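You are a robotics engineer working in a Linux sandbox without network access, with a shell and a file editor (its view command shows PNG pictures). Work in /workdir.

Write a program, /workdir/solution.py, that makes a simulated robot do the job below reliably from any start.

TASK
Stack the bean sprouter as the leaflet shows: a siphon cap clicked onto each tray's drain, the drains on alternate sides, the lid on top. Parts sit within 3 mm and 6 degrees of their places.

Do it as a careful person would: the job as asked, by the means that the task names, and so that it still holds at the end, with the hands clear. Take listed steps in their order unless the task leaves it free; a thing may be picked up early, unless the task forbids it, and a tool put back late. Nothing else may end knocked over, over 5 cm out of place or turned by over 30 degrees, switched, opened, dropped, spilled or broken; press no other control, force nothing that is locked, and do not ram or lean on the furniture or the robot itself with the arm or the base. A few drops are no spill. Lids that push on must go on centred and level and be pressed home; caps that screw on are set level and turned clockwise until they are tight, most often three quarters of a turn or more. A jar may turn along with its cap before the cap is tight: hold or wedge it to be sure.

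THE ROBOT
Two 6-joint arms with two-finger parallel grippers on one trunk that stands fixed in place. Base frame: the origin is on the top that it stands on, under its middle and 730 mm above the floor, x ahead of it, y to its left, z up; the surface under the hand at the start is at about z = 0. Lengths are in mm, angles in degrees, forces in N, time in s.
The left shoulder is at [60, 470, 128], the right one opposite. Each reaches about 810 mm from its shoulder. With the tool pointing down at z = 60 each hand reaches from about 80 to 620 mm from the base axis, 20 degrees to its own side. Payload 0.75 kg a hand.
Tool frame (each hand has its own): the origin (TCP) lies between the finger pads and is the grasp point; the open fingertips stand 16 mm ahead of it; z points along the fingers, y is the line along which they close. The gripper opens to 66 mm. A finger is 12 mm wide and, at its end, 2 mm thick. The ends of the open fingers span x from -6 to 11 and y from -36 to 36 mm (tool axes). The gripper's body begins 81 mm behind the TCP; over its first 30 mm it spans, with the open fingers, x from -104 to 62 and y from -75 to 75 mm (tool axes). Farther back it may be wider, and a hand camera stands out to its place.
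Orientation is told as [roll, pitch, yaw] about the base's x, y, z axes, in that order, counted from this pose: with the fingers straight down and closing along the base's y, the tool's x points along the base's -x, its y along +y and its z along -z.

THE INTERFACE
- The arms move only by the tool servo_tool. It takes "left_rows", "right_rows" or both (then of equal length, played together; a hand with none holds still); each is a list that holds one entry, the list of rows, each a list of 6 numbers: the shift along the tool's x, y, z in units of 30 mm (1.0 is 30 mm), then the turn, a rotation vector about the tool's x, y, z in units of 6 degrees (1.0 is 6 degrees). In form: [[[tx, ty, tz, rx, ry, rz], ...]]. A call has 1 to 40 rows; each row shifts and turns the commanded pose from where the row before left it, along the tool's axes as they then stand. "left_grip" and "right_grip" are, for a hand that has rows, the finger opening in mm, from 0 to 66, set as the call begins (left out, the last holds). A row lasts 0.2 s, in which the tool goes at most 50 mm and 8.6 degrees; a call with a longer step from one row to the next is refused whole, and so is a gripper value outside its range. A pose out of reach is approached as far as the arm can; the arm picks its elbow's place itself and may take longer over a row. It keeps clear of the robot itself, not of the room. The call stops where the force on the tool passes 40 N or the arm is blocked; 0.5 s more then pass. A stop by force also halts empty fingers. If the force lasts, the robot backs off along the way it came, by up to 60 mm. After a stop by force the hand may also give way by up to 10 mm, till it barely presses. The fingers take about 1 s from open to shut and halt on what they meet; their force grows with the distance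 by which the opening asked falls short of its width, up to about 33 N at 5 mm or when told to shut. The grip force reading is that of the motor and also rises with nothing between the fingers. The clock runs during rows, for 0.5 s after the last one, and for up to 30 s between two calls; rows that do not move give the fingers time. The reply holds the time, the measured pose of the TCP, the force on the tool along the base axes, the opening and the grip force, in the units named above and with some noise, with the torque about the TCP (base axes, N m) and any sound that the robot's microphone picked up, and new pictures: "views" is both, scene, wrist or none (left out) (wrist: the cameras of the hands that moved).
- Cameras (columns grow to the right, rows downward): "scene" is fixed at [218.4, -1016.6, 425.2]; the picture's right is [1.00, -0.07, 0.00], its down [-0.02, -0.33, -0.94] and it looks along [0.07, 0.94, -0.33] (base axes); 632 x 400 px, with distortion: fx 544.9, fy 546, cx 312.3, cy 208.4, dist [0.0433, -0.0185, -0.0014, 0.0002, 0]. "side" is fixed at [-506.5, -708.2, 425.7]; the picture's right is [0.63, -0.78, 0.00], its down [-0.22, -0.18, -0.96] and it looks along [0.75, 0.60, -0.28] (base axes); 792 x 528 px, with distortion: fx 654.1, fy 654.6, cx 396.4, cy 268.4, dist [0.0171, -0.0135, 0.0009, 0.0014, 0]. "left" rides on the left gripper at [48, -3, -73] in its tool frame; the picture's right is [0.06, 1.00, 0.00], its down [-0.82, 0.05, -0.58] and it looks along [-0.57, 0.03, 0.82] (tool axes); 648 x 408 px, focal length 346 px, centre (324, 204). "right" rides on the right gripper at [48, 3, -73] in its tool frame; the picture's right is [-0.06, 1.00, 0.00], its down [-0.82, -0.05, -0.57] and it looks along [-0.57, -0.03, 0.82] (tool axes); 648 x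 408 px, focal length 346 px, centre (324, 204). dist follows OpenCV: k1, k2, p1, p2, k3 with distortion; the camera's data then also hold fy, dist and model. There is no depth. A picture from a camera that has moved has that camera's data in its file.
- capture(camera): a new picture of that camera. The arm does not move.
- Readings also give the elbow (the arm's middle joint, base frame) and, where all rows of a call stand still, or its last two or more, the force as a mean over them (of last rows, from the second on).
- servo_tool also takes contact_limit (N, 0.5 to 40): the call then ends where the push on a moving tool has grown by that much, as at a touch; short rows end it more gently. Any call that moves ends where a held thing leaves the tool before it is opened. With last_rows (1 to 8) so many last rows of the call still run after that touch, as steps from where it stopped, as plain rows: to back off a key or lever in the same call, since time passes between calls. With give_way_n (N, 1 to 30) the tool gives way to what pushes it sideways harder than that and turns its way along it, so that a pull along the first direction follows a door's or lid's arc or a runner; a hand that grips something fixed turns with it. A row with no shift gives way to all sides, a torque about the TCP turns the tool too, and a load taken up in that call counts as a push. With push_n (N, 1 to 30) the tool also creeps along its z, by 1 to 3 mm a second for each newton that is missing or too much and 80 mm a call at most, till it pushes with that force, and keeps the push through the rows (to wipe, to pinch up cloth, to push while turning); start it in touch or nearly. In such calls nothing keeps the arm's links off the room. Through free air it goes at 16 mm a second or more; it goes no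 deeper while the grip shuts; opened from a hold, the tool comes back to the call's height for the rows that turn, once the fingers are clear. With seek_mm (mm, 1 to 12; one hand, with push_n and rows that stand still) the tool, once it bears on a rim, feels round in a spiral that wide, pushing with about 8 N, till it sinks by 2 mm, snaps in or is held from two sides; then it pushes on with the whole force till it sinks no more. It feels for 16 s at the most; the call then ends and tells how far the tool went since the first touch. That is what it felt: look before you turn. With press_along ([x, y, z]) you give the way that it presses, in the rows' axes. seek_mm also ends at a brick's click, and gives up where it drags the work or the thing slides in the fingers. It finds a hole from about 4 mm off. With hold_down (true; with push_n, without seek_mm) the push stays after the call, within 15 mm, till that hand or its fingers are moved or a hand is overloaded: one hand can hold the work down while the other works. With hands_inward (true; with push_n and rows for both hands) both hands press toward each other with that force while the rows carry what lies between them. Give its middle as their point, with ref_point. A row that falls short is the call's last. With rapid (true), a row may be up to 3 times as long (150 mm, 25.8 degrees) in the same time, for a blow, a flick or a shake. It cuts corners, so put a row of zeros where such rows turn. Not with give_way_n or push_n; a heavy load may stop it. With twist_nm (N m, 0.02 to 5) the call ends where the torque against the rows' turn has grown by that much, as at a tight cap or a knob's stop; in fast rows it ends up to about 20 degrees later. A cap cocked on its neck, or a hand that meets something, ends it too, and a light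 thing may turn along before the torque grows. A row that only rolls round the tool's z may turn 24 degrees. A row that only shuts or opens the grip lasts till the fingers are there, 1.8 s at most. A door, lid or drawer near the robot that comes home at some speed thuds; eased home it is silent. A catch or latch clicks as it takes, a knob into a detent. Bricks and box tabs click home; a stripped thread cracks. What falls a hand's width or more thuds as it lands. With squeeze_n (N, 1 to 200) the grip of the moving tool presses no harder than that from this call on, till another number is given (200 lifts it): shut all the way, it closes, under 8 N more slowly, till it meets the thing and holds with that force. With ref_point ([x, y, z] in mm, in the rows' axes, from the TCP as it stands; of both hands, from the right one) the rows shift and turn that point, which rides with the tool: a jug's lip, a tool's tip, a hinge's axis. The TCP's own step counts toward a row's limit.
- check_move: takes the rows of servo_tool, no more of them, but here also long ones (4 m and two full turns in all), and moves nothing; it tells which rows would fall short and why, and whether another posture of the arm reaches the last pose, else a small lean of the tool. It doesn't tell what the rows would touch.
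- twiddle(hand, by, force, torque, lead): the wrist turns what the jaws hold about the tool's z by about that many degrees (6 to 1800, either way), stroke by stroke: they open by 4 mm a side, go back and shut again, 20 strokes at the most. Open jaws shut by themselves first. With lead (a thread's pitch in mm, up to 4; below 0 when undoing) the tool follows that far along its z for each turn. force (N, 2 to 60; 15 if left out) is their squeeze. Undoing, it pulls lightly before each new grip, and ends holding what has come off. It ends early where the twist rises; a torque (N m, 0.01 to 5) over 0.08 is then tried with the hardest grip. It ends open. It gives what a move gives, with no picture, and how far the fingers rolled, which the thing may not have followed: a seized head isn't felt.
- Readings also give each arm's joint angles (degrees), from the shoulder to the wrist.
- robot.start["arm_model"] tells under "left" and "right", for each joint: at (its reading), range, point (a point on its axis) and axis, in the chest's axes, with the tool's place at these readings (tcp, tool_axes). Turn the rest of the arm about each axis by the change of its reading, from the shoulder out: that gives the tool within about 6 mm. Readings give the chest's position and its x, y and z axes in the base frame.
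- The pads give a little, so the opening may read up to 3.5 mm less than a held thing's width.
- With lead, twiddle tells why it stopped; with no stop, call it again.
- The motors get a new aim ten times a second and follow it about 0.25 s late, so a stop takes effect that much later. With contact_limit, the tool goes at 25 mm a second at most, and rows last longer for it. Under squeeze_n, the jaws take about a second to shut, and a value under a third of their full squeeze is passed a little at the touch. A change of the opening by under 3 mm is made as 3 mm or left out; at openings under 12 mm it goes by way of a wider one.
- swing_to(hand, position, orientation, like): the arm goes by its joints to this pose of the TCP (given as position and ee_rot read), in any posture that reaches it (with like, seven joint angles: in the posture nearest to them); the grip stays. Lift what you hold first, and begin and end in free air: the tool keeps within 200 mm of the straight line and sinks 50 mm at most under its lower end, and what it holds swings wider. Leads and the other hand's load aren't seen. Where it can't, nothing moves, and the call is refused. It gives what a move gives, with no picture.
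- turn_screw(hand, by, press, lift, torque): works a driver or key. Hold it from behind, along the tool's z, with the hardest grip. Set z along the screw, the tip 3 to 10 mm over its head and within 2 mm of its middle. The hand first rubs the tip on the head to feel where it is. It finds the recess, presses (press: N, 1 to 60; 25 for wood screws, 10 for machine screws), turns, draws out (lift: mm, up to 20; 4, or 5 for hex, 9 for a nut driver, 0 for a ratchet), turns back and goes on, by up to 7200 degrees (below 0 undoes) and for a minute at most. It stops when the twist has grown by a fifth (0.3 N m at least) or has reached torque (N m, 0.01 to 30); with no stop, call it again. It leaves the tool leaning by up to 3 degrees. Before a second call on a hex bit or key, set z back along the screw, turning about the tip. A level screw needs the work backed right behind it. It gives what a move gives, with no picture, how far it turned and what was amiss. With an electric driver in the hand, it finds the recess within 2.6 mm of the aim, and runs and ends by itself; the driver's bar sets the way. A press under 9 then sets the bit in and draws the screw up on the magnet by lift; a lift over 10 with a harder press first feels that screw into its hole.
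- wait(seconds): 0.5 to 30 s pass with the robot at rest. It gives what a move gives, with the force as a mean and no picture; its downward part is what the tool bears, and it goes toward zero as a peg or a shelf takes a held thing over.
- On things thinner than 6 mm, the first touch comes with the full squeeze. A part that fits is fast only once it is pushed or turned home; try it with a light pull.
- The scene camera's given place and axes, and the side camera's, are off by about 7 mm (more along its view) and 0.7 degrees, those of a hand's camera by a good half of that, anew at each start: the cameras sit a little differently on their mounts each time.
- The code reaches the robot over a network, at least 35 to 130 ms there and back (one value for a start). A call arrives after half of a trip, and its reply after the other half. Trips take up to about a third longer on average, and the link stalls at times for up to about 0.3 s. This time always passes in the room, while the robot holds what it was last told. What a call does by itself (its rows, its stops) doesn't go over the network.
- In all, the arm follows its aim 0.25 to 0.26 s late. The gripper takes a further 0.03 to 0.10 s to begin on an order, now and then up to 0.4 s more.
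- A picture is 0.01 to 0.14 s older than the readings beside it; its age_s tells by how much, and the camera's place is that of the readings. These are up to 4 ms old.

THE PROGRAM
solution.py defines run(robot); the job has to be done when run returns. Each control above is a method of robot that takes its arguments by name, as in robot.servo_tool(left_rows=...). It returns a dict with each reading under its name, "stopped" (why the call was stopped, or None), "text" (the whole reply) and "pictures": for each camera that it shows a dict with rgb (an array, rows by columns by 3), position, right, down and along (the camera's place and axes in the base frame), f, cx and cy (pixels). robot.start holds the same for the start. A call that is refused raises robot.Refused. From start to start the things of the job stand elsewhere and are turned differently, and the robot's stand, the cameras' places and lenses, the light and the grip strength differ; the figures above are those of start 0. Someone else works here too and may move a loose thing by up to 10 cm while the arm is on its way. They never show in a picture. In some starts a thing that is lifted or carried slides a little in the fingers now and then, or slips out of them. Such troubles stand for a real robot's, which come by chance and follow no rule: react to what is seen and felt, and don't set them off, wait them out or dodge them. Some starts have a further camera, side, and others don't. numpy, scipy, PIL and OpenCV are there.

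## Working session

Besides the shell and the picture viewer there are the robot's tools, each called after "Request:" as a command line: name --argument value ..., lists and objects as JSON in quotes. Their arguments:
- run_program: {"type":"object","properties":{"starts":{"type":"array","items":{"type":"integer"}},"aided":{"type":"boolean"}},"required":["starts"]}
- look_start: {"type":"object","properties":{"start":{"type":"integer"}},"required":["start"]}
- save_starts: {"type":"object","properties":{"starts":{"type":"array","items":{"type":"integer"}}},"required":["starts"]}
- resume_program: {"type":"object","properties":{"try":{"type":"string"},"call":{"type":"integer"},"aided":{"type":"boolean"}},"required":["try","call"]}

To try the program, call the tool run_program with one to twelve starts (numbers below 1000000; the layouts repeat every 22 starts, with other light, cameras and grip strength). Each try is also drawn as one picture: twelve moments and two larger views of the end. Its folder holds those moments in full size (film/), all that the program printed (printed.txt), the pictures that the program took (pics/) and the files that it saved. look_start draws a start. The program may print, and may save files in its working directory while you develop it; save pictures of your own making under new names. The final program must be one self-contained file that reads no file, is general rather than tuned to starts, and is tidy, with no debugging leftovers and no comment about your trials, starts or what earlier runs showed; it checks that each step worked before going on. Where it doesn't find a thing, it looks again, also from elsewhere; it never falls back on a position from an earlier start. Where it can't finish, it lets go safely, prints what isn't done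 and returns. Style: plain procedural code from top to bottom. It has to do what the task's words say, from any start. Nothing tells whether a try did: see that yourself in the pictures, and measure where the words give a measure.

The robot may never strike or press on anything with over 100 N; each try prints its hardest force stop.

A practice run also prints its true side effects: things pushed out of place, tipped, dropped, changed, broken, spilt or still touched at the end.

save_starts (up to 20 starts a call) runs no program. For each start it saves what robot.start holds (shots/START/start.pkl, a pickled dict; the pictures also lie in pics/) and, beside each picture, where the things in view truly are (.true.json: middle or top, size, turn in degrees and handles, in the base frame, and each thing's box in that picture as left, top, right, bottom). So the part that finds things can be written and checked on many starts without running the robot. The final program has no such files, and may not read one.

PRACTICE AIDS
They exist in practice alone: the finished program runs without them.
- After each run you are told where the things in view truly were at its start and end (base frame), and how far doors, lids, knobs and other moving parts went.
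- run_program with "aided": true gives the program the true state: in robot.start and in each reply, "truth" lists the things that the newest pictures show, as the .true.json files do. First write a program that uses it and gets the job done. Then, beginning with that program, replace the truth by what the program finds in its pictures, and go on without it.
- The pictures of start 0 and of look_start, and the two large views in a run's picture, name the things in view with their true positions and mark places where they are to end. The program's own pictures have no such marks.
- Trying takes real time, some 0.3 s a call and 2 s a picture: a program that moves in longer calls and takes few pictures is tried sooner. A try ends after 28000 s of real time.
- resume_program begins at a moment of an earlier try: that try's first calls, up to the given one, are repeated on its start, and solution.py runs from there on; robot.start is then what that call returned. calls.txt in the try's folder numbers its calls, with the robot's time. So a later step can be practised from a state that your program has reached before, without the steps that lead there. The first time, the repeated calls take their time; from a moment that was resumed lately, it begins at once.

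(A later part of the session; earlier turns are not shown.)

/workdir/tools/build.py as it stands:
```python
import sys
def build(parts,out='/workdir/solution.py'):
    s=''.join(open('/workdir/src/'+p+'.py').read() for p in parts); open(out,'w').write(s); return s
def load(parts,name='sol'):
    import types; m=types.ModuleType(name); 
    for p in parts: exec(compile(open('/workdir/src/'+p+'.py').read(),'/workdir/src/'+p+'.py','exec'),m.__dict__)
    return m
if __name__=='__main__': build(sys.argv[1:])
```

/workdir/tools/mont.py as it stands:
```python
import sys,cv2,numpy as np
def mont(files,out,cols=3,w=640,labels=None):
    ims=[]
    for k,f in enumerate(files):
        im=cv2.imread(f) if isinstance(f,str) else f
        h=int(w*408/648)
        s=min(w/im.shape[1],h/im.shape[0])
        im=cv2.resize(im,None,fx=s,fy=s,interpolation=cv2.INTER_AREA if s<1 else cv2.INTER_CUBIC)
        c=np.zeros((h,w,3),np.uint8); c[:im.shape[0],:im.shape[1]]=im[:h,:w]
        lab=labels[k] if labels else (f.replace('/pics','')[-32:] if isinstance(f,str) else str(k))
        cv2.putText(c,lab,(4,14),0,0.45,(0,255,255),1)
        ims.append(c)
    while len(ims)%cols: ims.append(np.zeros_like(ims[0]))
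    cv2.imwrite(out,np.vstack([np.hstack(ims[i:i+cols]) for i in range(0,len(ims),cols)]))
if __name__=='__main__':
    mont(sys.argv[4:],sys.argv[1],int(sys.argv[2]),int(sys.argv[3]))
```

```bash
cd /workdir && sed -n 315,405p src/p6_steps.py; cat src/p5_move.py
```

```text
    path = [goal @ shift(size * np.cos(angle), size * np.sin(angle), 0) @ turn(2, .3 * size * np.sin(angle * 5 / 3))
            for size, angle in zip(sizes, 8 * np.pi * share)]
    check(hand, follow(hand, [solve(hand, pose @ inverse(arm[hand]['held'])) for pose in path], 2.))


def gap(goal, pose):
    """How far the highest corner stands above its seat, or the middle beside it."""
    off = inverse(goal) @ pose
    return max(carry(off, ring(75, 55, 5, 0, 2))[:, 2].max(), np.linalg.norm(off[:2, 3]) - 1)


def fit_part(view, name, guess):
    """The pose of a tray or the lid that may be tilted; None if the picture does not show it near the guess."""
    if name == 'lid':
        fit = fit_lid(view, guess, (6, 6, 6, 3, 3, 3))
    else:
        fit = fit_outline(view, name, guess, (6, 6, 6, 3, 3, 3), (40, 24, 12, 6))
    note('  part', fit and (to_steps(inverse(DEV['goal']) @ fit['pose']), round(fit['match'], 2), 'gap %.1f' % gap(DEV['goal'], fit['pose'])))
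    return fit['pose'] if fit and fit['match'] > (.3 if name == 'lid' else .4) else None


def watch(hand):
    """The pose of this hand's load as the other hand's camera sees it."""
    state = arm[hand]
    pose = fit_part(look(OTHER[hand]), state['load'], tool(hand) @ state['held'])
    if not holds(hand):
        raise Retry('the %s has left the fingers' % state['load'])
    if pose is None:
        shun_viewpoint(OTHER[hand])
        raise Retry('the %s is not seen in the hand' % state['load'])
    state['held'] = inverse(tool(hand)) @ pose
    return pose


def nest(hand, goal):
    """Lowers the load from just above its goal and works it into its seat."""
    state = arm[hand]
    for within, rounds in ((2, 3), (.9, 12)):
        check(hand, settle(hand, over(hand, raised(goal, FOOT) @ inverse(state['held']), 6), within, rounds, .3))
        watch(hand)
    expect_nothing_moved()
    check(hand, lower(hand, (goal @ inverse(state['held']))[2, 3] - 1))
    for radius, most in ((3, 2.2), (5, SEATED), (6, SEATED)):
        if gap(goal, watch(hand)) < most:
            return
        wiggle(hand, raised(goal, -1), radius)
    if gap(goal, watch(hand)) > SEATED:
        raise Retry('the %s does not go into its seat' % state['load'])


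def stack_middle(view, lid):
    """The lid's seat straight above the lowest parts of the stack, at the height at which this camera sees the lid."""
    usual = facing(seat('lid', where['orange']), lid)
    rise = lid[2, 3] - usual[2, 3]
    green = fit_outline(view, 'green', raised(where['green'], rise), (5, 5, .05, .02, .02, 1), (12, 6))
    if green is None:
        return level(lid, lid[2, 3])
    guess = level(green['pose'], rise)
    dish = fit_outline(view, 'dish', guess, (1, 1, .05, .02, .02, .5), ()) or green
    note('  base', [(f['pose'][:2, 3], round(f['match'], 2)) for f in (green, dish)], shear())
    return level(shift(*(guess[:3, 3] + 2 * dish['pose'][:3, 3]) / 3 - usual[:3, 3]) @ usual, lid[2, 3])


def straighten(hand, goal):
    """Each seat has some play. Swaying the lid, just clear of its seat, about the stack's middle lines the trays up."""
    state, eye = arm[hand], OTHER[hand]
    middle = stack_middle(look(eye), goal)
    for within in (.7, .7, .8, .9, 1.1, 1.3, 1.5):
        set_grip(hand, 0)
        z = min(watch(hand)[2, 3], goal[2, 3])
        for sway in (3, -2, 1, 0):
            pose = level(middle, z + 2) @ shift(sway, sway, 0)
            check(hand, settle(hand, pose @ inverse(state['held']), .7, 6, .4))
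        ease_off(hand)
        set_grip(hand, state['size'] + 20)
        view = look(eye)
        lid = fit_part(view, 'lid', middle)
        if lid is None:
            break
        middle = stack_middle(view, lid)
        note('  off', (lid - middle)[:3, 3])
        if np.linalg.norm((lid - middle)[:2, 3]) < within and gap(level(middle, goal[2, 3]), lid) < SEATED:
            break
    return level(middle, goal[2, 3])


def covered(name):
    """Whether something lies on this part of the stack."""
    return name in stack and any(where[other][2, 3] > where[name][2, 3] + 20 for other in TOP
                                 if np.linalg.norm((where[other] - where[name])[:2, 3]) < 70)



# ---------------------------------------------------------------- moving and looking

def park(hand):
    return shift(270, -470 * SIDE[hand], 250) @ DOWN


def check(hand, stopped):
    """Gives the present step up if the arm was stopped, and bars a posture in which it met something."""
    if stopped:
        if 'left the tool' not in stopped:
            arm[hand]['barred'].append(joints(hand))
        raise Retry('the %s arm was stopped: %s' % (hand, stopped))


def go(hand, pose, speed=30.):
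    """Moves the tool round all obstacles, and slowly where the way is narrow."""
    path = find_way(hand, pose, [16])
    if path is None:
        path, speed = find_way(hand, pose, [6, 0]), speed / 2
    if path is None:
        raise Retry('the %s hand has no free way' % hand)
    check(hand, follow(hand, path, speed))
    learn_lead(hand)


def slide(hand, pose, grip=None):
    """Moves the tool slowly on a straight line."""
    check(hand, follow(hand, line(hand, tool(hand), pose, 6.), 8., grip))


def raised(pose, height):
    return shift(0, 0, height) @ pose


def shoulder_turn(hand, q, depth):
    """The turn of the shoulder that lowers the tool by so much."""
    pose, points, axes = chain(hand, q)
    return np.degrees(-depth / np.cross(axes[1], pose[:3, 3] - points[1])[2]) * np.eye(6)[1]


def over(hand, pose, height):
    """The pose from which the shoulder alone brings the tool down to the given one."""
    q = solve(hand, pose)
    return forward(hand, q - shoulder_turn(hand, q, height))


def lower(hand, z):
    """Lowers the tool to this height by the shoulder alone: while the other joints rest, it keeps its line."""
    state, q = arm[hand], motors(hand)
    command = solve(hand, state['command'])
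    state['sense'][1] = 1
    command[1] = q[1] + lead(hand, q, state['sense'])[1] - .3
    for _ in range(2):
        step = shoulder_turn(hand, q, tool(hand)[2, 3] - z)
        stopped = send(hand, [forward(hand, command + step * share) for share in (.25, .5, .75, 1, 1)])
        command = command + step
        if stopped or not .7 < tool(hand)[2, 3] - z < 3:
            break
    return stopped


def ease_off(hand):
    """Takes the shoulder's push off whatever the tool rests on."""
    state, q = arm[hand], motors(hand)
    command = solve(hand, state['command'])
    state['sense'][1] = 0
    command[1] = min(command[1], q[1] + lead(hand, q, state['sense'])[1])
    send(hand, [forward(hand, command)] * 2)


def bear_down(hand, force):
    """Adds to the joints' commands what it takes for the fingertips to push straight down harder by this force."""
    pose, points, axes = chain(hand, motors(hand))
    torque = -force * np.cross(axes, carry(pose @ PAD, [0, 0, 6]) - points)[:, 2] / 1000
    command = solve(hand, arm[hand]['command'])
    return send(hand, [forward(hand, command + share * torque / STIFFNESS) for share in (.33, .67, 1)])


def look(hand):
    """Takes a picture. A big thing in whose place it shows bare table is noted as lost."""
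    view = view_of(hand, robot.capture(camera=hand))
    for name in where:
        size = (60, 11, 8) if name == 'rack' else (65, 45, .7 * TOP[name]) if name in TOP else None
        known = name in lost + stack[:-1] + [arm[holder]['load'] for holder in HANDS]
        if size and not known and bare_share(view, where[name], *size) > .1:
            lost.append(name)
    return view


def viewpoints(hand, target, slants, distance, boxes, aim=20):
    """Poses with room round them from which the hand's camera sees the target, each with its bearing and slant."""
    shape = np.vstack([hand_points(66), load_points(hand)])
    for slant in slants:
        for bearing in range(0, 360, 15):
            pose = view_pose(hand, target, bearing, slant, distance, aim)
            q = solve(hand, pose)
            if in_range(q) > 4 and clearance(hand, [q], boxes, shape) > 22:
                yield pose, bearing, slant


def travel(hand, pose):
    """The longest way that a joint has to turn to get there."""
    return np.abs(solve(hand, pose) - joints(hand)).max()


def pinch(place, bearing, tilt):
    """Tool pose with the pads at the place. The fingers close across the bearing and point along it by the tilt."""
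    return shift(*place) @ turn(2, bearing) @ turn(1, -tilt) @ DOWN @ inverse(PAD)


def room_for(hand, pose, width, boxes, height=35):
    """The room that the hand has on its way straight down to a pose; a joint's degree to spare counts as 2 mm."""
    shape = hand_points(width)
    heights = carry(pose, shape)[:, 2]
    path = [solve(hand, raised(pose, z)) for z in (0, height / 3, height)]
    spare = 2 * min(in_range(q) for q in path)
    if heights.min() < 1 or spare < 0:
        return -1
    return min(clearance(hand, path, boxes, shape, table=False), heights[-len(BODY_POINTS):].min(), spare)


# ---------------------------------------------------------------- choosing grasps

def seat(name, lower_pose):
    return lower_pose @ shift(0, 0, TOP[BELOW[name]] - FOOT)


def thickness(name, grasp):
    """How much of a tray's wall or of the lid's knob this grasp has between the jaws."""
    return 3 if name in TRAYS else 44 if abs(grasp[0, 1]) > .7 else 16


def plan_carry(hand, name, seats, placed=None):
    """Score, grasp and seat of the best way to take a tray by a wall, or the lid by its knob, to one of the seats."""
    best = (-99, None, None)
    boxes = obstacles(hand, [name], placed, park(OTHER[hand]))
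    walls = [((0, -53.5, 35), 0), ((0, 53.5, 35), 0), ((-73.5, 0, 35), 90), ((73.5, 0, 35), 90)]
    for place, along in [((0, 0, 23), 0), ((0, 0, 23), 90)] if name == 'lid' else walls:
        for bearing in (along, along + 180):
            for tilt in (0, -10, 10, -20, 20, -30, 30):
                grasp = pinch(place, bearing, tilt)
                start, size = where[name] @ grasp, thickness(name, grasp)
                room = min(room_for(hand, start, size + 30, boxes, 60), room_for(hand, raised(start, 45), 66, boxes, 0))
                for pose in seats if room > 4 else ():
                    least = min(room, room_for(hand, pose @ grasp, size + 22, boxes))
                    way = np.abs(solve(hand, start) - solve(hand, pose @ grasp)).max()
                    score = min(least, 26) - abs(tilt) / 4 - way / 40 - along / 9 + whim(1)
                    if least > 4 and score > best[0]:
                        best = score, grasp, pose
    return best


def posture(pose):
    """1 for a cap that stands on its mouth, -1 for one on its closed end, 0 for one that lies."""
    return int(pose[2, 2] / .85)


def cap_grasps(name, tilts, boxes, hand='right'):
    """Room, opening, tool pose and the cap's pose, with its y along the jaws, for each grasp; the roomiest first."""
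    pose, grasps = where[name], []
    if posture(pose):
        sides = [(bearing, 18) for bearing in range(0, 360, 30)]
    else:
        sides = [(heading(pose[:3, 2]) + turned, size) for turned, size in ((0, 18), (180, 18), (90, 23), (270, 23))]
    for bearing, size in sides:
        cap = shift(*pose[:3, 3]) @ turn(2, bearing) @ turn(1, 90 - 90 * posture(pose)) if posture(pose) else pose
        for tilt in tilts:
            tips = 6 * np.cos(np.radians(tilt)) + 5 * abs(np.sin(np.radians(tilt)))
            place = pose[:3, 3] + (5.5 * UP if posture(pose) else 2 * (size == 18) * pose[:3, 2] + (tips - 6) * UP)
            for higher in (0, 3):
                grasp = pinch(place + higher * UP, bearing, tilt)
                room, width = max((min(room_for(hand, grasp, size + 2 * gap, boxes), gap), size + 2 * gap)
                                  for gap in (13, 7, 4))
                if room > 0:
                    grasps.append((room - 2 * higher - (size - 18) / 2 - (tilt / 30) ** 2 + whim(1), width, grasp, cap))
                if room > 5:
                    break
    return sorted(grasps, key=lambda grasp: -grasp[0])


def free_spots(near, boxes):
    """Places on the table with room round them, the nearest first."""
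    spots = np.array([(x, y, 9.) for x in range(130, 480, 30) for y in range(-530, -40, 30)])
    spots = spots[distances(spots, boxes) > 32]
    return spots[np.argsort(np.linalg.norm(spots - near, axis=1))]


def plan_standing(name, boxes, later):
    """Opening, grasp, cap pose and goal of a move that stands a lying cap on its mouth; None if there is none.

    The goal is clear of the later obstacles too.
    """
    if posture(where[name]):
        return None
    for room, width, grasp, cap in cap_grasps(name, (45, 50, -45), boxes):
        held = inverse(grasp) @ cap
        if room < 5 or carry(shift(0, 0, CAP_LENGTH / 2) @ inverse(held), hand_points(width))[:, 2].min() < 3:
            continue
        for x, y, _ in free_spots(cap[:3, 3], later):
            if max(room_for('right', pinch((x, y, 17), bearing, 0), 44, later) for bearing in (0, 90, 270)) > 15:
                goals = [shift(x, y, CAP_LENGTH / 2) @ turn(2, spin) for spin in range(0, 360, 30)]
                rooms = [min(room_for('right', goal @ inverse(held), 36, boxes), 18) for goal in goals]
                if max(rooms) > 9:
                    start = solve('right', grasp)
                    ways = [np.abs(solve('right', goal @ inverse(held)) - start).max() for goal in goals]
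                    return width, grasp, cap, goals[np.argmax(rooms - np.divide(ways, 50))]
    return None


def plan_laying(hand, name, boxes, later):
    """The same for a move that lays a cap where the right hand can stand it up later."""
    tilts = (45, -45) if posture(where[name]) else range(-60, 61, 15)
    for _, width, grasp, cap in cap_grasps(name, tilts, boxes, hand)[:8]:
        held = inverse(grasp) @ cap
        for spot in free_spots(cap[:3, 3], later):
            for yaw in range(0, 360, 30):
                if min(room_for('right', pinch(spot + 2 * UP, yaw + off, 45), 44, later) for off in (-12, 12)) > 13:
                    for spin in (0, 180):
                        goal = cap_frame(spot, -turn(2, yaw)[:3, 0]) @ turn(2, spin)
                        if room_for(hand, goal @ inverse(held), 36, boxes) > 10:
                            return width, grasp, cap, goal
    return None


def best_spin(drain, held, boxes):
    """The room that there is to bring a held cap down on the top of a drain, and the turn of its mouth for that."""
    goals = [drain @ turn(2, spin) for spin in range(0, 360, 15)]
    rooms = [room_for('right', goal @ shift(0, 0, -5) @ inverse(held), 28, boxes, 72) for goal in goals]
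    return max(rooms), goals[np.argmax(rooms)]


def ways_to_press(drain):
    """Score, hand and tool pose of each way to set the fingertips' lowest edge on the middle of a drain's cap."""
    ways = []
    for hand in HANDS:
        boxes = obstacles(hand, other_at=park(OTHER[hand]))
        for tilt in (0, 12, -12):
            for bearing in range(0, 360, 15):
                pose = pinch(drain + 12 * UP, bearing, tilt) @ shift(-5 * np.sign(tilt), 0, -6)
                room = min(room_for(hand, pose, 0, boxes, 55), 15)
                ways += [(room - 2 * abs(tilt) - travel(hand, pose) / 15 + whim(2), hand, pose)] * bool(room > 2)
    return ways


def plan_fitting(name, tray, boxes):
    """Opening, grasp and cap pose for taking a standing cap to a tray's drain; None if there are none."""
    best, plan = 3, None
    for tilt in (0, 10, -10, 20, -20, 30) if posture(where[name]) == 1 else ():
        for room, width, grasp, cap in cap_grasps(name, [tilt], boxes)[:1]:
            room_at_drain, _ = best_spin(where[tray] @ shift(*DRAIN), inverse(grasp) @ cap, boxes)
            score = min(room_at_drain, 2 * room, 24) - abs(tilt) / 5
            if score > best:
                best, plan = score, (width, grasp, cap)
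    return plan
```

```bash
cd /workdir && cat src/p1_arm.py; cat tools/sum.py; ls runs | tail -5
```

```text
"""Stacks the bean sprouter: three trays with their siphon caps on the dish, the lid on top.

The hand cameras survey the table, which finds the parts and calibrates the soft arms. One hand then sets each tray, and
at last the lid, on the stack while the other hand's camera guides it. After each tray a cap is stood on its mouth,
slipped over the drain and pressed until it clicks. A step that goes wrong is begun anew with a fresh look.

Lengths are in mm and angles in degrees. Poses are 4 x 4 matrices in the base frame.
"""
import cv2
import numpy as np
from scipy.spatial.transform import Rotation

robot = None
HANDS = ('left', 'right')
OTHER = {'left': 'right', 'right': 'left'}
SIDE = {'left': -1, 'right': 1}
UP = np.array([0., 0., 1.])


class GiveUp(Exception):
    """The job cannot go on."""


class Retry(Exception):
    """A step did not work and has to be begun anew."""


# ---------------------------------------------------------------- geometry

def turn(axis, angle):
    """Pose that turns about the x (0), y (1) or z (2) axis."""
    c, s = np.cos(np.radians(angle)), np.sin(np.radians(angle))
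    i, j = (axis + 1) % 3, (axis + 2) % 3
    pose = np.eye(4)
    pose[i, i], pose[i, j], pose[j, i], pose[j, j] = c, -s, s, c
    return pose


def shift(x, y, z):
    pose = np.eye(4)
    pose[:3, 3] = x, y, z
    return pose


def inverse(pose):
    back = np.eye(4)
    back[:3, :3] = pose[:3, :3].T
    back[:3, 3] = -pose[:3, :3].T @ pose[:3, 3]
    return back


def carry(pose, points):
    return np.asarray(points, float) @ pose[:3, :3].T + pose[:3, 3]


def from_steps(steps):
    """Pose from a shift and a rotation vector."""
    pose = shift(*steps[:3])
    pose[:3, :3] = cv2.Rodrigues(np.radians(np.array(steps[3:], float)))[0]
    return pose


def to_steps(pose):
    return np.r_[pose[:3, 3], np.degrees(Rotation.from_matrix(pose[:3, :3]).as_rotvec())]


def from_axes(x, y, z, place):
    pose = shift(*place)
    u, _, v = np.linalg.svd(np.column_stack([x, y, z]))
    pose[:3, :3] = u @ v
    return pose


def unit(vector):
    return vector / (np.linalg.norm(vector, axis=-1, keepdims=True) + 1e-9)


def wrap(angle):
    return (angle + 180) % 360 - 180


def heading(vector):
    return np.degrees(np.arctan2(vector[1], vector[0]))


def lean(pose):
    return np.degrees(np.arccos(np.clip(pose[2, 2], -1, 1)))


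def level(pose, z):
    """The same pose, upright and at height z."""
    return shift(pose[0, 3], pose[1, 3], z) @ turn(2, heading(pose[:3, 0]))


# ---------------------------------------------------------------- the arms

DOWN = turn(1, 180)
PAD = shift(3, 0, 10)
FLANGE = shift(199.7, 0, 0) @ turn(1, -90) @ DOWN
JOINT_LOW = np.array([-150, -60, 24, -150, 14, -171])
JOINT_HIGH = np.array([150, 66, 165, 150, 122, 171])
FRICTION = np.array([.17, .55, .35, .17, .25, .15])
STIFFNESS = np.array([1., 4, 4, .3, .7, .3])
MOUNT = {hand: from_axes([-.0599 * s, .9982, 0], [-.8166, -.0489 * s, -.5752], [-.5741, -.0344 * s, .818],
                         [47.7, 2.9 * s, -73]) for hand, s in SIDE.items()}

reading, sounds = {}, []
arm = {hand: {'zero': np.zeros(6), 'sag': np.zeros(6), 'mount': MOUNT[hand], 'grip': 66, 'load': None, 'barred': []}
       for hand in HANDS}


def chain(hand, q):
    """Tool pose, and a point on and the axis of each joint."""
    waist = shift(60, -470 * SIDE[hand], 128) @ turn(2, q[0])
    elbow = waist @ turn(1, q[1]) @ shift(59.55, 0, 300) @ turn(1, q[2] - 90)
    wrist = elbow @ shift(300, 0, 0) @ turn(0, q[3]) @ turn(1, q[4])
    points = np.array([f[:3, 3] for f in (waist, waist, elbow, elbow, wrist, wrist)])
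    axes = np.array([UP, waist[:3, 1], waist[:3, 1], elbow[:3, 0], wrist[:3, 1], wrist[:3, 0]])
    return wrist @ turn(0, q[5]) @ FLANGE, points, axes


def forward(hand, q):
    return chain(hand, q)[0]


def solve(hand, pose):
    """Joint angles for a tool pose; the arm is stretched if the pose is too far."""
    d = pose[:3, 3] - 199.7 * pose[:3, 2] - [60, -470 * SIDE[hand], 128]
    upper, crank, span = np.hypot(59.55, 300), np.arctan2(59.55, 300), np.linalg.norm(d)
    at_shoulder = np.arccos(np.clip((upper ** 2 + span ** 2 - 300 ** 2) / (2 * upper * span), -1, 1))
    at_elbow = np.arccos(np.clip((upper ** 2 + 300 ** 2 - span ** 2) / (600 * upper), -1, 1))
    q = np.degrees([np.arctan2(d[1], d[0]), np.arctan2(np.hypot(d[0], d[1]), d[2]) - at_shoulder - crank,
                    np.pi - at_elbow + crank])
    m = (turn(2, q[0]) @ turn(1, q[1] + q[2] - 90))[:3, :3].T @ pose[:3, :3] @ FLANGE[:3, :3].T
    return np.r_[q, np.degrees([np.arctan2(m[1, 0], -m[2, 0]), np.arccos(np.clip(m[0, 0], -1, 1)),
                                np.arctan2(m[0, 1], m[0, 2])])]


def in_range(q):
    """Degrees left to the nearest joint limit."""
    return min((q - JOINT_LOW).min(), (JOINT_HIGH - q).min())


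def gravity(hand, q):
    """Torque of the arm's weight on each joint, in N m."""
    pose, points, axes = chain(hand, q)
    shoulder, elbow, wrist = points[::2]
    places = np.array([shoulder + .68 * (elbow - shoulder), elbow + .35 * (wrist - elbow),
                       elbow + .84 * (wrist - elbow), wrist + 47 * pose[:3, 2],
                       wrist + 118 * pose[:3, 2] - 12 * pose[:3, 0]])
    borne = np.triu(np.tile([.79, .32, .41, .11, .6], (6, 1)), -1)
    lever = borne @ places - borne.sum(1)[:, None] * points
    return 9.81e-3 * (lever[:, 0] * axes[:, 1] - lever[:, 1] * axes[:, 0])


def bend(hand, q):
    """True joint angles less those that the motors read."""
    return arm[hand]['zero'] + arm[hand]['sag'] * gravity(hand, q)


def to_motors(hand, q):
    return q - bend(hand, q - bend(hand, q))


def motors(hand):
    pose = shift(*reading[hand + '_position'])
    pose[:3, :3] = Rotation.from_euler('xyz', reading[hand + '_ee_rot'], degrees=True).as_matrix()
    return solve(hand, pose @ DOWN)


def joints(hand):
    q = motors(hand)
    return q + bend(hand, q)


def tool(hand):
    return forward(hand, joints(hand))


def opening(hand):
    return reading[hand + '_grip_width']


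def lead(hand, q, sense):
    """How far the command has to be ahead of joints that move in the given sense."""
    load = gravity(hand, q)[1]
    ahead = FRICTION * sense + arm[hand]['bias']
    ahead[1] += .08 * abs(load) * sense[1] + .8 - .18 * load
    return ahead


def begin_arms():
    """Takes the readings at the start, and from them the poses that the arms are commanded to."""
    reading.update(robot.start)
    for hand in HANDS:
        arm[hand].update(bias=np.zeros(6), sense=np.zeros(6))
        q = motors(hand)
        arm[hand]['command'] = forward(hand, q + lead(hand, q, np.zeros(6)))


def send(hand, poses, grip=None):
    """Commands a run of tool poses. Returns why the arm was stopped, or None."""
    state, rows, options = arm[hand], [], {}
    for pose in poses:
        step = to_steps(inverse(state['command']) @ pose)
        count = int(max(np.linalg.norm(step[:3]) / 45, np.linalg.norm(step[3:]) / 8)) + 1
        for left in range(count, 0, -1):
            step = to_steps(inverse(state['command']) @ pose) / left
            rows.append([float(v) for v in step / [30, 30, 30, 6, 6, 6]])
            state['command'] = state['command'] @ from_steps(step)
    if grip is not None:
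        state['grip'] = options[hand + '_grip'] = float(min(grip, 66))
    for first in range(0, len(rows), 40):
        options[hand + '_rows'] = [rows[first:first + 40]]
        reading.update(robot.servo_tool(**options))
        sounds.append(str(reading.pop('heard', '')))
        if reading['stopped']:
            state.update(command=forward(hand, motors(hand)), bias=np.zeros(6))
            return reading['stopped']
        if 'out of reach' in reading['text']:
            state['bias'] = np.zeros(6)
            state['command'] = forward(hand, motors(hand) + lead(hand, motors(hand), state['sense']))
            return 'a pose was out of reach'
    return None


def follow(hand, path, speed=30., grip=None):
    """Moves through true joint positions, easing in and out; speed is in mm a row."""
    state = arm[hand]
    path = np.array([motors(hand)] + [to_motors(hand, q) for q in path])
    places = np.array([forward(hand, q)[:3, 3] for q in path])
    length = np.maximum(np.linalg.norm(np.diff(places, axis=0), axis=1), 4.5 * np.abs(np.diff(path, axis=0)).max(1))
    length = np.r_[0, np.cumsum(length + 1e-6)]
    share = np.linspace(0, 1, int(1.4 * length[-1] / speed) + 2)[1:]
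    poses, last = [], path[0]
    for at in length[-1] * (share - .12 * np.sin(2 * np.pi * share)):
        q = np.array([np.interp(at, length, column) for column in path.T])
        moves = np.abs(q - last) > .15
        state['sense'] = np.where(moves, np.sign(q - last), state['sense'])
        last = np.where(moves, q, last)
        poses.append(forward(hand, q + lead(hand, q, state['sense'])))
    return send(hand, poses + poses[-1:], grip)


def line(hand, start, end, step=12.):
    """Joint positions along a straight line between two tool poses."""
    rotation = to_steps(inverse(start) @ end)[3:]
    way = end[:3, 3] - start[:3, 3]
    count = int(max(np.linalg.norm(way) / step, np.linalg.norm(rotation) / 6)) + 1
    return [solve(hand, shift(*(way * share)) @ start @ from_steps(np.r_[0, 0, 0, rotation * share]))
            for share in np.linspace(0, 1, count + 1)[1:]]


def learn_lead(hand):
    """Takes note of how far the arm trails its command. The tool has to be in free air."""
    state, q = arm[hand], motors(hand)
    state['bias'] += solve(hand, state['command']) - q - lead(hand, q, state['sense'])


def settle(hand, pose, within, rounds, height=1.):
    """Works the friction's lag off, in free air, until pads and load are at the pose; height weighs an error in z."""
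    state, goal = arm[hand], to_motors(hand, solve(hand, pose))
    points = np.vstack([PAD[:3, 3], load_points(hand)])
    for _ in range(rounds):
        if np.linalg.norm((carry(tool(hand), points) - carry(pose, points)) * [1, 1, height], axis=1).max() < within:
            break
        error = goal - motors(hand)
        if np.abs(error).max() > 20:
            return 'it does not follow'
        active = np.abs(error) > [.08, .1, .1, .2, .2, .3]
        sense = np.where(active, np.sign(error), state['sense'])
        slack = lead(hand, goal, sense) - lead(hand, goal, state['sense'])
        command = solve(hand, state['command']) + error * [.7, 1, .9, .6, .6, .7] + slack * [.3, .85, .6, .2, .3, .2]
        state['sense'] = sense
        stopped = send(hand, [forward(hand, command)] * 2)
        if stopped or not state['load'] and reading[hand + '_contact_force'][2] > 20:
            return stopped or 'the fingers have met something'
    learn_lead(hand)
    return None


def set_grip(hand, width):
    return send(hand, [arm[hand]['command']] * 5, width)
import sys,os; sys.path.insert(0,'/workdir/tools')
from data import *
# one line a try: end offsets from the dish, straightening rounds, slip-on attempts, presses, hardest reading
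for d in sorted(sum([glob.glob('/workdir/runs/%s_start*'%a) for a in sys.argv[1:]],[])):
    L=pickle.load(open(d+'/log.pkl','rb')); T={}; N=[l.split() for l in open(d+'/notes.txt') if l.strip()]
    for e in L:
        for t in e['r'].get('truth') or []:
            for n in ('dish','green','yellow','orange','lid'):
                if n in t['name']: T[n]=np.array(t['centre'])
    F=max((np.linalg.norm(e['r'].get(h+'_contact_force',0)),k) for k,e in enumerate(L) for h in ('left','right') if e['name']=='servo_tool')
    c=lambda w:sum(l[1:2]==[w] for l in N)
    off=[T[n][:2]-T['dish'][:2] for n in ('green','yellow','orange','lid')]
    print(os.path.basename(d),' '.join('%d:%d'%tuple(o) for o in off),'max %.1f'%max(np.linalg.norm(o) for o in off),'rounds',c('off'),'hover',c('edge'),'slips',c('low'),'press',[l[2] for l in N if l[1:2]==['pressed']],'F %.0f@%d'%F,'retry',c('>>')-1)
053_start180
053_start197
053_start203
053_start208
053_start230
```

```bash
cd /workdir && export OMP_NUM_THREADS=1; for s in 230 180 208 197 131 203; do echo == $s; awk '/put the lid on/{f=1} f' runs/053_start$s/notes.txt | cut -c1-170 | head -70; done | head -260
```

```text
== 230
381 == put the lid on
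385 look lid [-0.5 -0.8 0. 0.8 -0.1 0.1] 0.98 0.98 -0.2
385 plan right 24 [ 0. 0. 23.] 0 16
388 above [ 1.1 1.1 -0.2 -1.1 0.2 -0.1] 1.0 0.38
396 grip lid 15.2 [-0.3 -0.6 -0.3]
398 ref [-0.9 -0.9 1. 0. -0.1 0.4] 0.95 0.95
401 part [-0.7 -5.8 33.2 -2.4 0.1 -0.3] 0.61 'gap 35.6'
405 part [-2. -1.2 13.2 -0.3 -0.5 0.2] 0.59 'gap 14.1'
411 part [-0.4 -0.7 11.7 0.3 -0.3 0. ] 0.58 'gap 12.5'
414 part [1.2 0.7 0.1 0.1 0.2 0.1] 0.55 'gap 0.4'
415 base [[207.6 14.5] 0.27 [207.6 14.5] 0.27] T[206. 12.] 1:-1 2:-1 3:-2 3:-1 z176
417 part [ 1. 0.8 -0.3 -0. 0.2 0.1] 0.55 'gap 0.3'
439 part [ 1.9 2.7 -1.5 -0.6 -0.5 0.1] 0.51 'gap 2.3'
439 base [[207.4 14.9] 0.28 [207.4 14.9] 0.28] T[206. 12.] 1:1 2:2 2:1 1:1 z174
439 off [0.2 0.5 0. ]
442 part [ 1.5 2.9 -1.7 -0.5 -0.3 -0. ] 0.84 'gap 2.3'
442 == clear the hands
445 >> The sprouter is stacked.
== 180
394 == put the lid on
398 look lid [ 0.6 -0.4 0.1 0.3 0.4 -0. ] 1.0 0.97 -0.1
398 plan right 12 [ 0. 0. 23.] 10 44
401 above [ 0.4 1.2 0.1 -0.5 0. -0.1] 1.0 0.3
408 grip lid 42.9 [-0.4 -1.2 -1.3]
410 ref [ 2.6 0.4 0.3 0. -0.2 -0.2] 0.93 0.93
412 part [-6.7 -2.4 30.7 -0.4 1.3 -1.1] 0.61 'gap 32.7'
416 part [ 0.8 1.7 14.7 -0.9 -0.2 -0.1] 0.59 'gap 15.7'
425 part [-0.2 -0.3 12.6 -0.6 -0.1 -0. ] 0.57 'gap 13.3'
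428 part [ 0.1 -1.7 0.9 0.6 0.2 -0. ] 0.6 'gap 1.8'
429 base [[253.7 30. ] 0.26 [252.8 31. ] 0.31] T[250. 29.] 1:0 1:1 1:2 1:3 z176
431 part [ 0.1 -1.7 0.4 0.6 0.4 0. ] 0.6 'gap 1.4'
456 part [-0.4 0.4 -1.2 -0.5 0.1 0. ] 0.58 'gap -0.4'
456 base [[253.9 29.4] 0.27 [253.1 30.3] 0.31] T[250. 29.] 1:0 1:1 1:1 1:1 z174
456 off [-0.4 0.8 0. ]
458 part [-0.4 0.4 -1.1 -0.5 0.1 -0. ] 0.58 'gap -0.4'
481 part [-1.7 1.4 -1.4 -0.4 0.2 0.1] 0.58 'gap 1.2'
481 base [[253.9 29.3] 0.27 [253.2 30.1] 0.3] T[250. 29.] 1:0 1:1 0:1 1:0 z174
481 off [ 0.2 -0.5 0. ]
484 part [-1.6 1.4 -1.3 -0.5 0.2 0.1] 0.76 'gap 1.1'
484 == clear the hands
486 >> The sprouter is stacked.
== 208
407 == put the lid on
411 look lid [-0.1 -0.2 -0.1 0.5 0.1 -0. ] 0.99 0.99 -0.3
411 plan right 24 [ 0. 0. 23.] 0 16
414 above [ 0.9 0.8 -0.1 -0.8 0.1 0.1] 1.0 0.35
420 grip lid 15.2 [0.4 1.4 0.3]
422 ref [-0.4 0. 0.2 0.2 0.1 -0.2] 0.82 0.82
424 part [-0.8 -0.7 21.4 -1.3 0.3 -0.7] 0.88 'gap 23.0'
428 part [-2.2 -0.4 12.9 0.2 -0.5 -0.1] 0.88 'gap 13.8'
441 part [-0.1 0.7 14.8 0.4 -1. -0.1] 0.91 'gap 16.6'
443 part [ 0.5 0.7 2.7 -0.1 0.3 0. ] 0.91 'gap 3.2'
446 part [ 1.7 -0.2 -0.7 0.1 -0.9 -0. ] 0.87 'gap 0.7'
447 base [[208. 14.8] 0.36 [208.1 16.5] 0.27] T[206. 12.] 0:0 0:-1 0:0 0:0 z174
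449 part [ 1.7 -0.1 -0.7 -0. -0.8 -0.1] 0.86 'gap 0.7'
475 part [ 3.1 -1.1 -0.9 0. -0.8 -0. ] 0.87 'gap 2.3'
475 base [[209.3 15.6] 0.38 [208.8 16.4] 0.34] T[206. 12.] 0:1 1:1 2:2 1:1 z174
475 off [-0.4 -0. 0. ]
478 part [ 3.1 -1. -0.8 0.1 -0.8 0. ] 0.94 'gap 2.3'
478 == clear the hands
482 >> The sprouter is stacked.
== 197
374 == put the lid on
379 look lid [-0.7 0. -0.2 0.4 0. 0.1] 1.0 1.0 0.0
379 plan right 19 [ 0. 0. 23.] 0 16
382 above [ 2.6 -0.4 -0.4 -0.5 0.2 0.1] 1.0 0.38
388 grip lid 15.1 [-0.8 0.4 0.2]
390 ref [ 1.8 -3. -0.2 0.3 0. -0.1] 0.8 0.78
392 part [ 2.7 1.7 28.6 -1.9 -1.1 -1. ] 0.91 'gap 31.8'
396 part [-2.4 -1.7 12.1 -0. -0.2 -0.1] 0.92 'gap 12.3'
400 part [ 0.4 -0.7 12.1 0.3 -0.7 -0.1] 0.92 'gap 13.3'
402 part [ 1.7 -0.1 2.7 0.1 0.1 -0.1] 0.91 'gap 2.9'
405 part [-0.6 1.5 1.2 0.5 -1. 0.3] 0.91 'gap 2.9'
406 base [[177.5 17.5] 0.36 [176.6 19.5] 0.34] T[173. 23.] 1:-2 0:-2 0:-3 -1:-2 z176
408 part [-0.6 1.3 2. 0.5 -1.2 0.3] 0.9 'gap 4.0'
435 part [ 3.3 2.5 -1. 0.3 -0.5 -0.1] 0.92 'gap 3.1'
435 base [[178.8 18.8] 0.39 [177.3 19.1] 0.25] T[173. 23.] 1:0 2:1 1:1 1:2 z174
435 off [-0.8 1.4 0. ]
437 part [ 3.1 3.2 0. 0.1 -0.5 -0.1] 0.91 'gap 3.5'
454 part [ 3. 1. -1. 0.3 -0.5 0. ] 0.93 'gap 2.2'
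454 base [[178.4 18.8] 0.39 [177. 19.3] 0.35] T[173. 23.] 1:0 2:0 2:0 2:1 z174
454 off [0.7 0.3 0. ]
456 part [ 3.2 3.3 -1. 0.3 -0.5 -0.1] 0.94 'gap 3.5'
456 >> Trying again: the lid has left the fingers.
469 found lid [178.6 22.4 157.7] 56.35238890642221 0.3020220888876226 1.4820764495289107
471 look lid [-1.5 -0.8 -1. -0. -0.3 0.2] 0.99 0.84 0.6
471 plan left 26 [ 0. 0. 23.] 0 16
474 above [ 0.9 0.8 1.6 0. 0.3 -0.2] 1.0 0.36
482 grip lid 15.1 [-0.1 -1.1 -1.3]
484 ref [-5.7 0.5 1.2 0. 0.1 -0.2] 0.58 0.58
486 part [-1.9 -3. 32.7 0. 0.4 -0.1] 0.72 'gap 33.2'
490 part [ 1.8 1.9 12.7 -0.3 0.3 -0.2] 0.73 'gap 13.3'
493 part [ 0.4 0.5 13.3 -0.6 0.6 0.3] 0.72 'gap 14.6'
495 part [-1.7 -1. 2.8 0.1 -0.1 0.3] 0.73 'gap 2.9'
498 part [-1.8 -0.4 -0.2 -0.7 0. -0.4] 0.71 'gap 0.9'
499 base [[180.7 19.6] 0.56 [180.5 18.7] 0.57] T[173. 23.] 1:0 1:2 1:1 1:1 z174
501 part [-1.8 -0.4 -0.2 -0.7 0. -0.4] 0.72 'gap 0.8'
515 part [-1.9 -1.3 -0.3 -0.6 0. -0. ] 0.74 'gap 1.2'
515 base [[180.6 19.9] 0.56 [180.4 18.9] 0.57] T[173. 23.] 1:1 1:0 1:1 1:0 z174
515 off [ 0.5 -0.7 0. ]
517 part [-2.1 -1.1 -0.1 -0.7 0.1 0. ] 0.72 'gap 1.3'
538 part [-0.9 -0.2 -0.7 -0.6 -0.1 0.1] 0.74 'gap -0.1'
538 base [[180.5 19.9] 0.55 [180.6 19.1] 0.56] T[173. 23.] 1:1 1:1 0:1 1:1 z174
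538 off [0. 0.6 0. ]
541 part [-0.9 -0.3 -0.6 -0.5 -0.1 0.1] 0.88 'gap -0.0'
541 == clear the hands
544 >> The sprouter is stacked.
== 131
417 == put the lid on
422 look lid [-0.4 0.3 -0.3 0.5 0.2 0. ] 1.01 0.99 -0.1
422 plan right 19 [ 0. 0. 23.] 0 16
425 above [ 3. -0.6 -0.1 -0.5 0.1 0.2] 1.0 0.36
431 grip lid 15.2 [ 0.6 -0.2 -0.1]
433 ref [ 1.2 -3.9 -0.6 0.2 0.1 -0.2] 0.79 0.78
435 part [-2. 2. 35.3 -1.6 -1.9 -1.2] 0.87 'gap 39.2'
439 part [-2. -1. 12.8 0.1 -0.2 -0.1] 0.88 'gap 13.1'
443 part [ 0.3 -0.4 13.7 0.3 -0.9 -0.2] 0.89 'gap 15.2'
445 part [ 1.3 -0.2 6.4 0.3 -0. -0.3] 0.91 'gap 6.7'
448 part [ 1.8 1.2 3.2 0.7 -1.5 0.3] 0.91 'gap 5.8'
452 part [ 1.5 -0.6 1.9 -0.5 -0.3 0. ] 0.9 'gap 2.7'
453 base [[173.8 21.4] 0.37 [174.1 21.9] 0.35] T[172. 24.] -2:0 -2:0 -2:-1 0:-1 z177
455 part [ 1.6 -0.5 1.9 -0.5 -0.3 0. ] 0.9 'gap 2.7'
477 part [ 3.4 1.7 -1.3 0.4 -0.6 -0.2] 0.91 'gap 2.8'
477 base [[175.2 22. ] 0.37 [174.9 21.8] 0.34] T[172. 24.] -1:1 -1:2 -1:3 -1:1 z174
477 off [-0.8 -0. 0. ]
479 part [ 3.5 1.9 -1.1 0.5 -0.6 -0.2] 0.91 'gap 3.0'
505 part [ 3.2 1.4 -1.5 0.6 -0.7 0.1] 0.91 'gap 2.5'
505 base [[175.5 21.4] 0.38 [175. 21.7] 0.24] T[171. 24.] 0:1 0:0 0:1 0:1 z174
505 off [-0.9 -0.1 0. ]
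507 part [ 3.2 1.1 -1. 0.6 -0.7 0.1] 0.91 'gap 2.3'
534 part [ 2.9 1.9 -1.5 0.5 -0.7 0.3] 0.92 'gap 2.5'
534 base [[175.1 20.8] 0.38 [175.1 21.8] 0.23] T[171. 24.] 0:0 0:0 0:1 0:1 z174
534 off [-1.3 0.1 0. ]
536 part [ 3.1 -0. -1.3 0.5 -0.6 -0.2] 0.93 'gap 2.1'
537 !! stopped in row 2 right hand: the held thing left the tool; the commanded pose is now the
537 >> Trying again: the right arm was stopped: stopped in row 2 right hand: the held thing left the tool; the commanded pose is now the measured one.
548 found lid [177.7 17.5 158.4] 58.15024137342155 0.5122865484357466 1.5068824270550047
550 look lid [ 0.5 0.5 -2.8 0.2 0.1 -0.2] 0.98 0.88 0.6
550 plan left 26 [ 0. 0. 23.] 0 16
553 above [ 1.3 1.5 2.8 0.2 0.3 -0.1] 1.0 0.41
559 grip lid 15.2 [ 0.2 0. -0.6]
561 ref [-5.2 4.9 3.4 -0. -0. -0.6] 0.4 0.4
563 part [ 3.1 -2.6 35.4 -0. -0.1 -0.8] 0.64 'gap 35.5'
567 part [ 1.6 3.2 11.8 -0.1 0.2 0.2] 0.62 'gap 12.1'
570 part [ 0.5 1.2 11.8 -0.7 0.5 -0.1] 0.64 'gap 13.0'
572 part [-0. 0.3 4.8 -0.2 -0.1 -0.1] 0.64 'gap 5.1'
575 part [ 0.8 -0.5 2. -0.1 -0.2 0.4] 0.63 'gap 2.3'
576 base [[178.9 20.2] 0.32 [179. 20.5] 0.31] T[171. 24.] 1:-1 1:-1 2:-1 3:-1 z178
578 part [ 0.6 -0.7 1.9 0. -0. 0.4] 0.63 'gap 2.0'
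600 part [ 1.3 2.7 -1.7 -0.3 -0. -0.3] 0.62 'gap 2.0'
600 base [[179. 21.4] 0.32 [179.3 21.1] 0.33] T[171. 24.] 0:0 0:2 0:2 1:2 z174
600 off [0. 1.2 0. ]
602 part [ 1.4 2.2 -1.4 -0.2 -0. -0.1] 0.63 'gap 1.6'
625 part [-0. 1.3 -2. -0.2 -0.3 0. ] 0.64 'gap 0.3'
625 base [[178.9 21.8] 0.31 [179.2 21.3] 0.33] T[171. 24.] 0:0 1:0 1:0 1:-1 z174
625 off [ 0.6 -0.9 0. ]
627 part [-0.2 1.2 -1.8 -0.2 -0.2 0. ] 0.62 'gap 0.3'
649 part [ 1. 2.4 -2.1 -0.3 -0.2 0. ] 0.63 'gap 1.7'
649 base [[179. 21.3] 0.32 [179.2 21.4] 0.32] T[172. 24.] 0:0 -1:0 0:0 0:1 z174
649 off [0.2 0.7 0. ]
652 part [ 1. 2.4 -1.9 -0.3 -0.3 0. ] 0.95 'gap 1.7'
652 == clear the hands
655 >> The sprouter is stacked.
== 203
367 == put the lid on
371 look lid [-0.1 0.6 0.2 -0. -0.3 -0. ] 1.0 0.8 0.1
371 plan right 24 [ 0. 0. 23.] 0 16
374 above [-0.3 0.1 -0.6 -0.2 0.3 0. ] 1.0 0.36
380 grip lid 14.9 [2.1 0.3 1.3]
382 ref [ 1.1 -2.6 0.6 0.2 -0.2 0.5] 0.97 0.9
384 part [-0.3 -1.9 19. -1.9 1.7 -0.1] 0.72 'gap 22.9'
388 part [-3. 0.4 11.4 -0.1 -0.5 0.1] 0.73 'gap 12.1'
391 part [ 0.2 -0.3 13.7 -0.4 -0.8 0.2] 0.73 'gap 15.2'
393 part [ 2.1 -0.4 3.2 -0. 0.2 0.2] 0.74 'gap 3.5'
396 part [ 1.1 -1. 0.4 -0.5 -0.5 -0.3] 0.73 'gap 1.5'
397 base [[238.4 -25.8] 0.48 [238.2 -24.8] 0.48] T[234. -24.] 1:-1 2:-2 1:-3 2:-3 z174
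399 part [ 1.3 -1.2 0.5 -0.5 -0.5 -0.3] 0.74 'gap 1.5'
423 part [ 3.6 0.2 0.2 -0.4 -0.2 0.2] 0.72 'gap 2.6'
423 base [[237.9 -24.8] 0.56 [238.3 -24.8] 0.48] T[234. -24.] 1:1 1:0 0:1 1:0 z174
423 off [ 0.3 -0.8 0. ]
425 part [ 3.6 -0.7 0.4 -0.6 -0.2 0.1] 0.72 'gap 2.7'
449 part [ 3.4 0.5 -0. -0.5 -0.4 -0.2] 0.74 'gap 2.4'
449 base [[237.9 -25. ] 0.56 [238.1 -25. ] 0.49] T[234. -24.] 1:1 2:0 1:1 1:0 z174
449 off [ 0.2 -0.7 0. ]
451 part [ 3.5 4.2 0.2 -0.5 -0.4 -0.1] 0.72 'gap 4.5'
451 >> Trying again: the lid has left the fingers.
462 found lid [236.9 -25.9 160.3] 84.88860444491876 0.3105131754889038 1.2774956179849337
464 look lid [-0.9 0.1 -2.7 -0.1 -0. -0.5] 0.99 0.81 -0.8
464 plan right 26 [ 0. 0. 23.] 0 16
467 above [ 1. -0. 1. -0.3 -0.1 0. ] 1.0 0.38
473 grip lid 14.9 [1. 0.7 0.1]
475 ref [-4.6 -0.9 0.7 0. 0. -0.2] 0.63 0.56
477 part [ 1. 2.9 35.7 -0.2 0.1 -0.1] 0.7 'gap 36.1'
481 part [-2. 0.2 13.8 -0.1 -0.7 0.1] 0.69 'gap 14.8'
491 part [-0.6 -0.2 11.2 -0.1 -0.6 -0.1] 0.7 'gap 12.2'
493 part [ 0.2 -1.3 4.8 0. 0. -0.2] 0.65 'gap 4.9'
496 part [-2.3 0.5 1. -0.3 -0.5 -0.2] 0.62 'gap 1.9'
497 base [[240.7 -24.7] 0.51 [241.4 -23.5] 0.35] T[234. -24.] -1:-1 -2:-2 -3:-3 -2:-3 z175
499 part [-1.9 0.5 1. -0.1 -0.6 -0.2] 0.63 'gap 1.8'
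519 part [ 0.7 -3.6 -0.2 -0.1 -0.2 0. ] 0.73 'gap 2.7'
519 base [[242.3 -23.6] 0.51 [241.5 -23.2] 0.35] T[234. -24.] 1:0 2:-1 2:0 2:-1 z174
519 off [-0.1 -1. 0. ]
521 part [ 0.6 -3.1 0.3 -0.2 -0.2 0.1] 0.65 'gap 2.2'
542 part [ 1.7 -4. 0.3 -0.3 -0.1 -0. ] 0.65 'gap 3.4'
542 base [[241.7 -23.6] 0.52 [241.3 -23.1] 0.39] T[234. -24.] 1:0 2:0 2:0 3:0 z174
542 off [ 0.7 -0.1 0. ]
544 part [ 2.1 -4.1 0.8 -0.3 -0.3 0.1] 0.67 'gap 3.6'
566 part [ 1.9 -3.7 0.2 -0.1 -0.2 -0.3] 0.64 'gap 3.2'
566 base [[241.9 -23. ] 0.51 [241.3 -23.1] 0.43] T[234. -24.] 1:1 2:0 2:1 3:0 z174
566 off [ 0.4 -0. 0. ]
569 part [ 2. -3.6 0.4 -0.2 -0.2 -0.2] 0.71 'gap 3.2'
569 == clear the hands
573 >> The sprouter is stacked.
```

```bash
cd /workdir && ls tools tmp | tr '\n' ' '; echo; cat tmp/t.py; cat tools/data.py | head -60; ls runs | sed 's/_start.*//' | uniq -c | tr '\n' ' '
```

```text
tmp: R.pkl a.png a.txt b.png b.txt base.pkl cal.pkl cap_cache.pkl caps.pkl e.py e1.py ev_stack.npy f2.pkl final.py final_043.py final_044.py final_048.py final_051.py final_new.py fits.pkl fits_new.pkl fits_old.pkl fric.pkl geo.pkl geo2.pkl glare.pkl glare_new.pkl glare_old.pkl layouts.pkl lf.py lid.pkl lid_a.pkl lid_new.pkl lid_old.pkl lin.pkl m.png m1.txt m2.txt memlog.txt mid mid.pkl midfit.pkl mounts.pkl mv.py mv2.py o.txt o1 o1.txt o2 o2.txt p3_glare_experiment.py press.pkl q.py resume.txt self.pkl src_v1 src_v10 src_v11 src_v12 src_v2 src_v3 src_v4 src_v5 src_v6 src_v7 src_v8 src_v9 stack_cache.pkl sv sv0.pkl sv1.pkl sv10.pkl sv11.pkl sv12.pkl sv13.pkl sv14.pkl sv15.pkl sv16.pkl sv17.pkl sv18.pkl sv19.pkl sv2.pkl sv20.pkl sv21.pkl sv3.pkl sv4.pkl sv5.pkl sv6.pkl sv7.pkl sv8.pkl sv9.pkl sv_new.txt sv_new1.txt sv_new2.txt sv_old.txt t.py t1.py t2.py t3.py t4.py t5.py t6.py t7.py t8.py t9.py truth.pkl w1.txt w2.txt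  tools: b2.py base0.py base1.py build.py cal_extract.py cal_fit.py cal_geo.py cal_geo2.py calls.py cap_cache.py capv.py data.py ed.py edge_var.py ev_bare.py ev_bore.py ev_cache.py ev_cap.py ev_caps.py ev_fits.py ev_glare.py ev_hover.py ev_lid.py ev_look.py ev_mid.py ev_obs.py ev_plan.py ev_press.py ev_shear.py ev_show.py ev_stack.py ev_stack2.py ev_survey.py ev_survey_cache.py final.py finger_fit.py fit_self.py fric.py glare_cache.py glob_cal.py harness.py jit.py jit2.py kin0.py kin1.py lay2.py lay_stats.py layouts.py lid_cache.py lint.py mem.py mid_cache.py mid_fit.py mk.sh mk_press.py mont.py monte.py offs.py ov.py overlay.py plain.py rooms.py show.py show_cap.py show_glare.py show_lid.py stack_cache.py stiff.py sum.py tune_obs.py v0.py v1.py ways.py 
import sys,glob,json,numpy as np
sys.path.insert(0,'/workdir/tools')
from data import *
S=fresh(); np.set_printoptions(precision=0)
d=sys.argv[1]; C=[l.split() for l in open(d+'/calls.txt') if 'capture' in l]
F=[f for f in sorted(glob.glob(d+'/pics/*.json')) if '/000_' not in f]
for c,f in list(zip(C,F))[int(sys.argv[2]):]:
    j=json.load(open(f)); h='left' if 'left' in f[-10:] else 'right'
    T=S.from_axes(j['right'],j['down'],j['along'],j['position'])@S.inverse(S.MOUNT[h])
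    print(c[0],c[1],f.split('/')[-1][:5],T[:3,3],S.solve(h,T))
import sys,glob,pickle,time; sys.path.insert(0,'/workdir/tools')
import numpy as np, cv2
from build import load
from mont import mont
np.set_printoptions(suppress=True,precision=2,linewidth=170)
cv2.setNumThreads(1)
def logs(st): return pickle.load(open(sorted(glob.glob(f'/workdir/runs/009_start{st}/log.pkl')+glob.glob(f'/workdir/runs/01[01]_start{st}/log.pkl'))[0],'rb'))
def views_of(S,L,tag):
    V=[]
    for e in L:
        if e['tag']!=tag: continue
        S.reading.update(e['r'])
        for h in e['r']['pictures']:
            if len(e['args'][h+'_rows'][0])==40 and np.abs(e['args'][h+'_rows'][0][-1]).max()>1e-6: continue
            V.append(S.view_of(h,e['r']))
    return V
def true_poses(S,L):
    out={}; k=0; T=[]
    for e in L:
        for t in e['r'].get('truth',[]):
            if not any(u['name']==t['name'] and np.allclose(u['centre'],t['centre'],atol=3) for u in T): T.append(t)
    for t in T:
        for n in ('dish','green','yellow','orange','lid','rack','leaflet'):
            if n in t['name']: out[n]=S.shift(*t['centre'][:2],0)@S.turn(2,t['yaw']+(90 if n=='rack' else 0))
        if 'siphon' in t['name']: out['cap%d'%k]=t; k+=1
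    return out
def bgr(S,v): return np.clip(S.image_of(v),0,255).astype(np.uint8)[...,::-1].copy()
ALL=['p1_arm','p2_plan','p3_vision','p4_survey','p4b_caps','p5_move','p6_steps']
def openlog(run): return pickle.load(open(glob.glob('/workdir/runs/%s/log.pkl'%run)[0],'rb'))
def fresh():
    S=load(ALL); S.note=lambda *a:None; S.DEV={}; return S
def at(S,L,k):
    """restore state at call k; gives the view if it is a capture"""
    e=L[k]; S.where.clear(); S.where.update(e['where']); S.stack[:],S.capped[:],S.lost[:]=e['state']
    for h in S.HANDS: S.arm[h].update(e['arm'][h])
    j=k
    while L[j]['name']=='capture': j-=1
    S.reading.update(L[j]['r'])
    if e['name']=='capture': return S.view_of(e['args']['camera'],e['r'])
def load_(S,e):
    S.where.clear(); S.where.update(e['where']); S.stack[:],S.capped[:],S.lost[:]=e['state']
    for h in S.HANDS: S.arm[h].update(e['arm'][h])
    S.reading.update(e['rd']); return S.view_of(e['args']['camera'],e['r'])
      1 002       1 004       1 005       4 006       2 007       2 008       1 009      11 010      10 011       1 012       1 013       1 014       1 015       1 016       1 017       2 018       4 019       3 020       6 021       6 022       8 023       1 024       1 025       8 027       1 028       1 029       1 030       8 031      12 032      12 033      12 034       1 035       1 036      12 037       1 038       1 039      12 040      12 041      12 042      12 043      12 044       3 045       6 047      12 048       1 049       6 050      12 051      10 052       6 053 
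```

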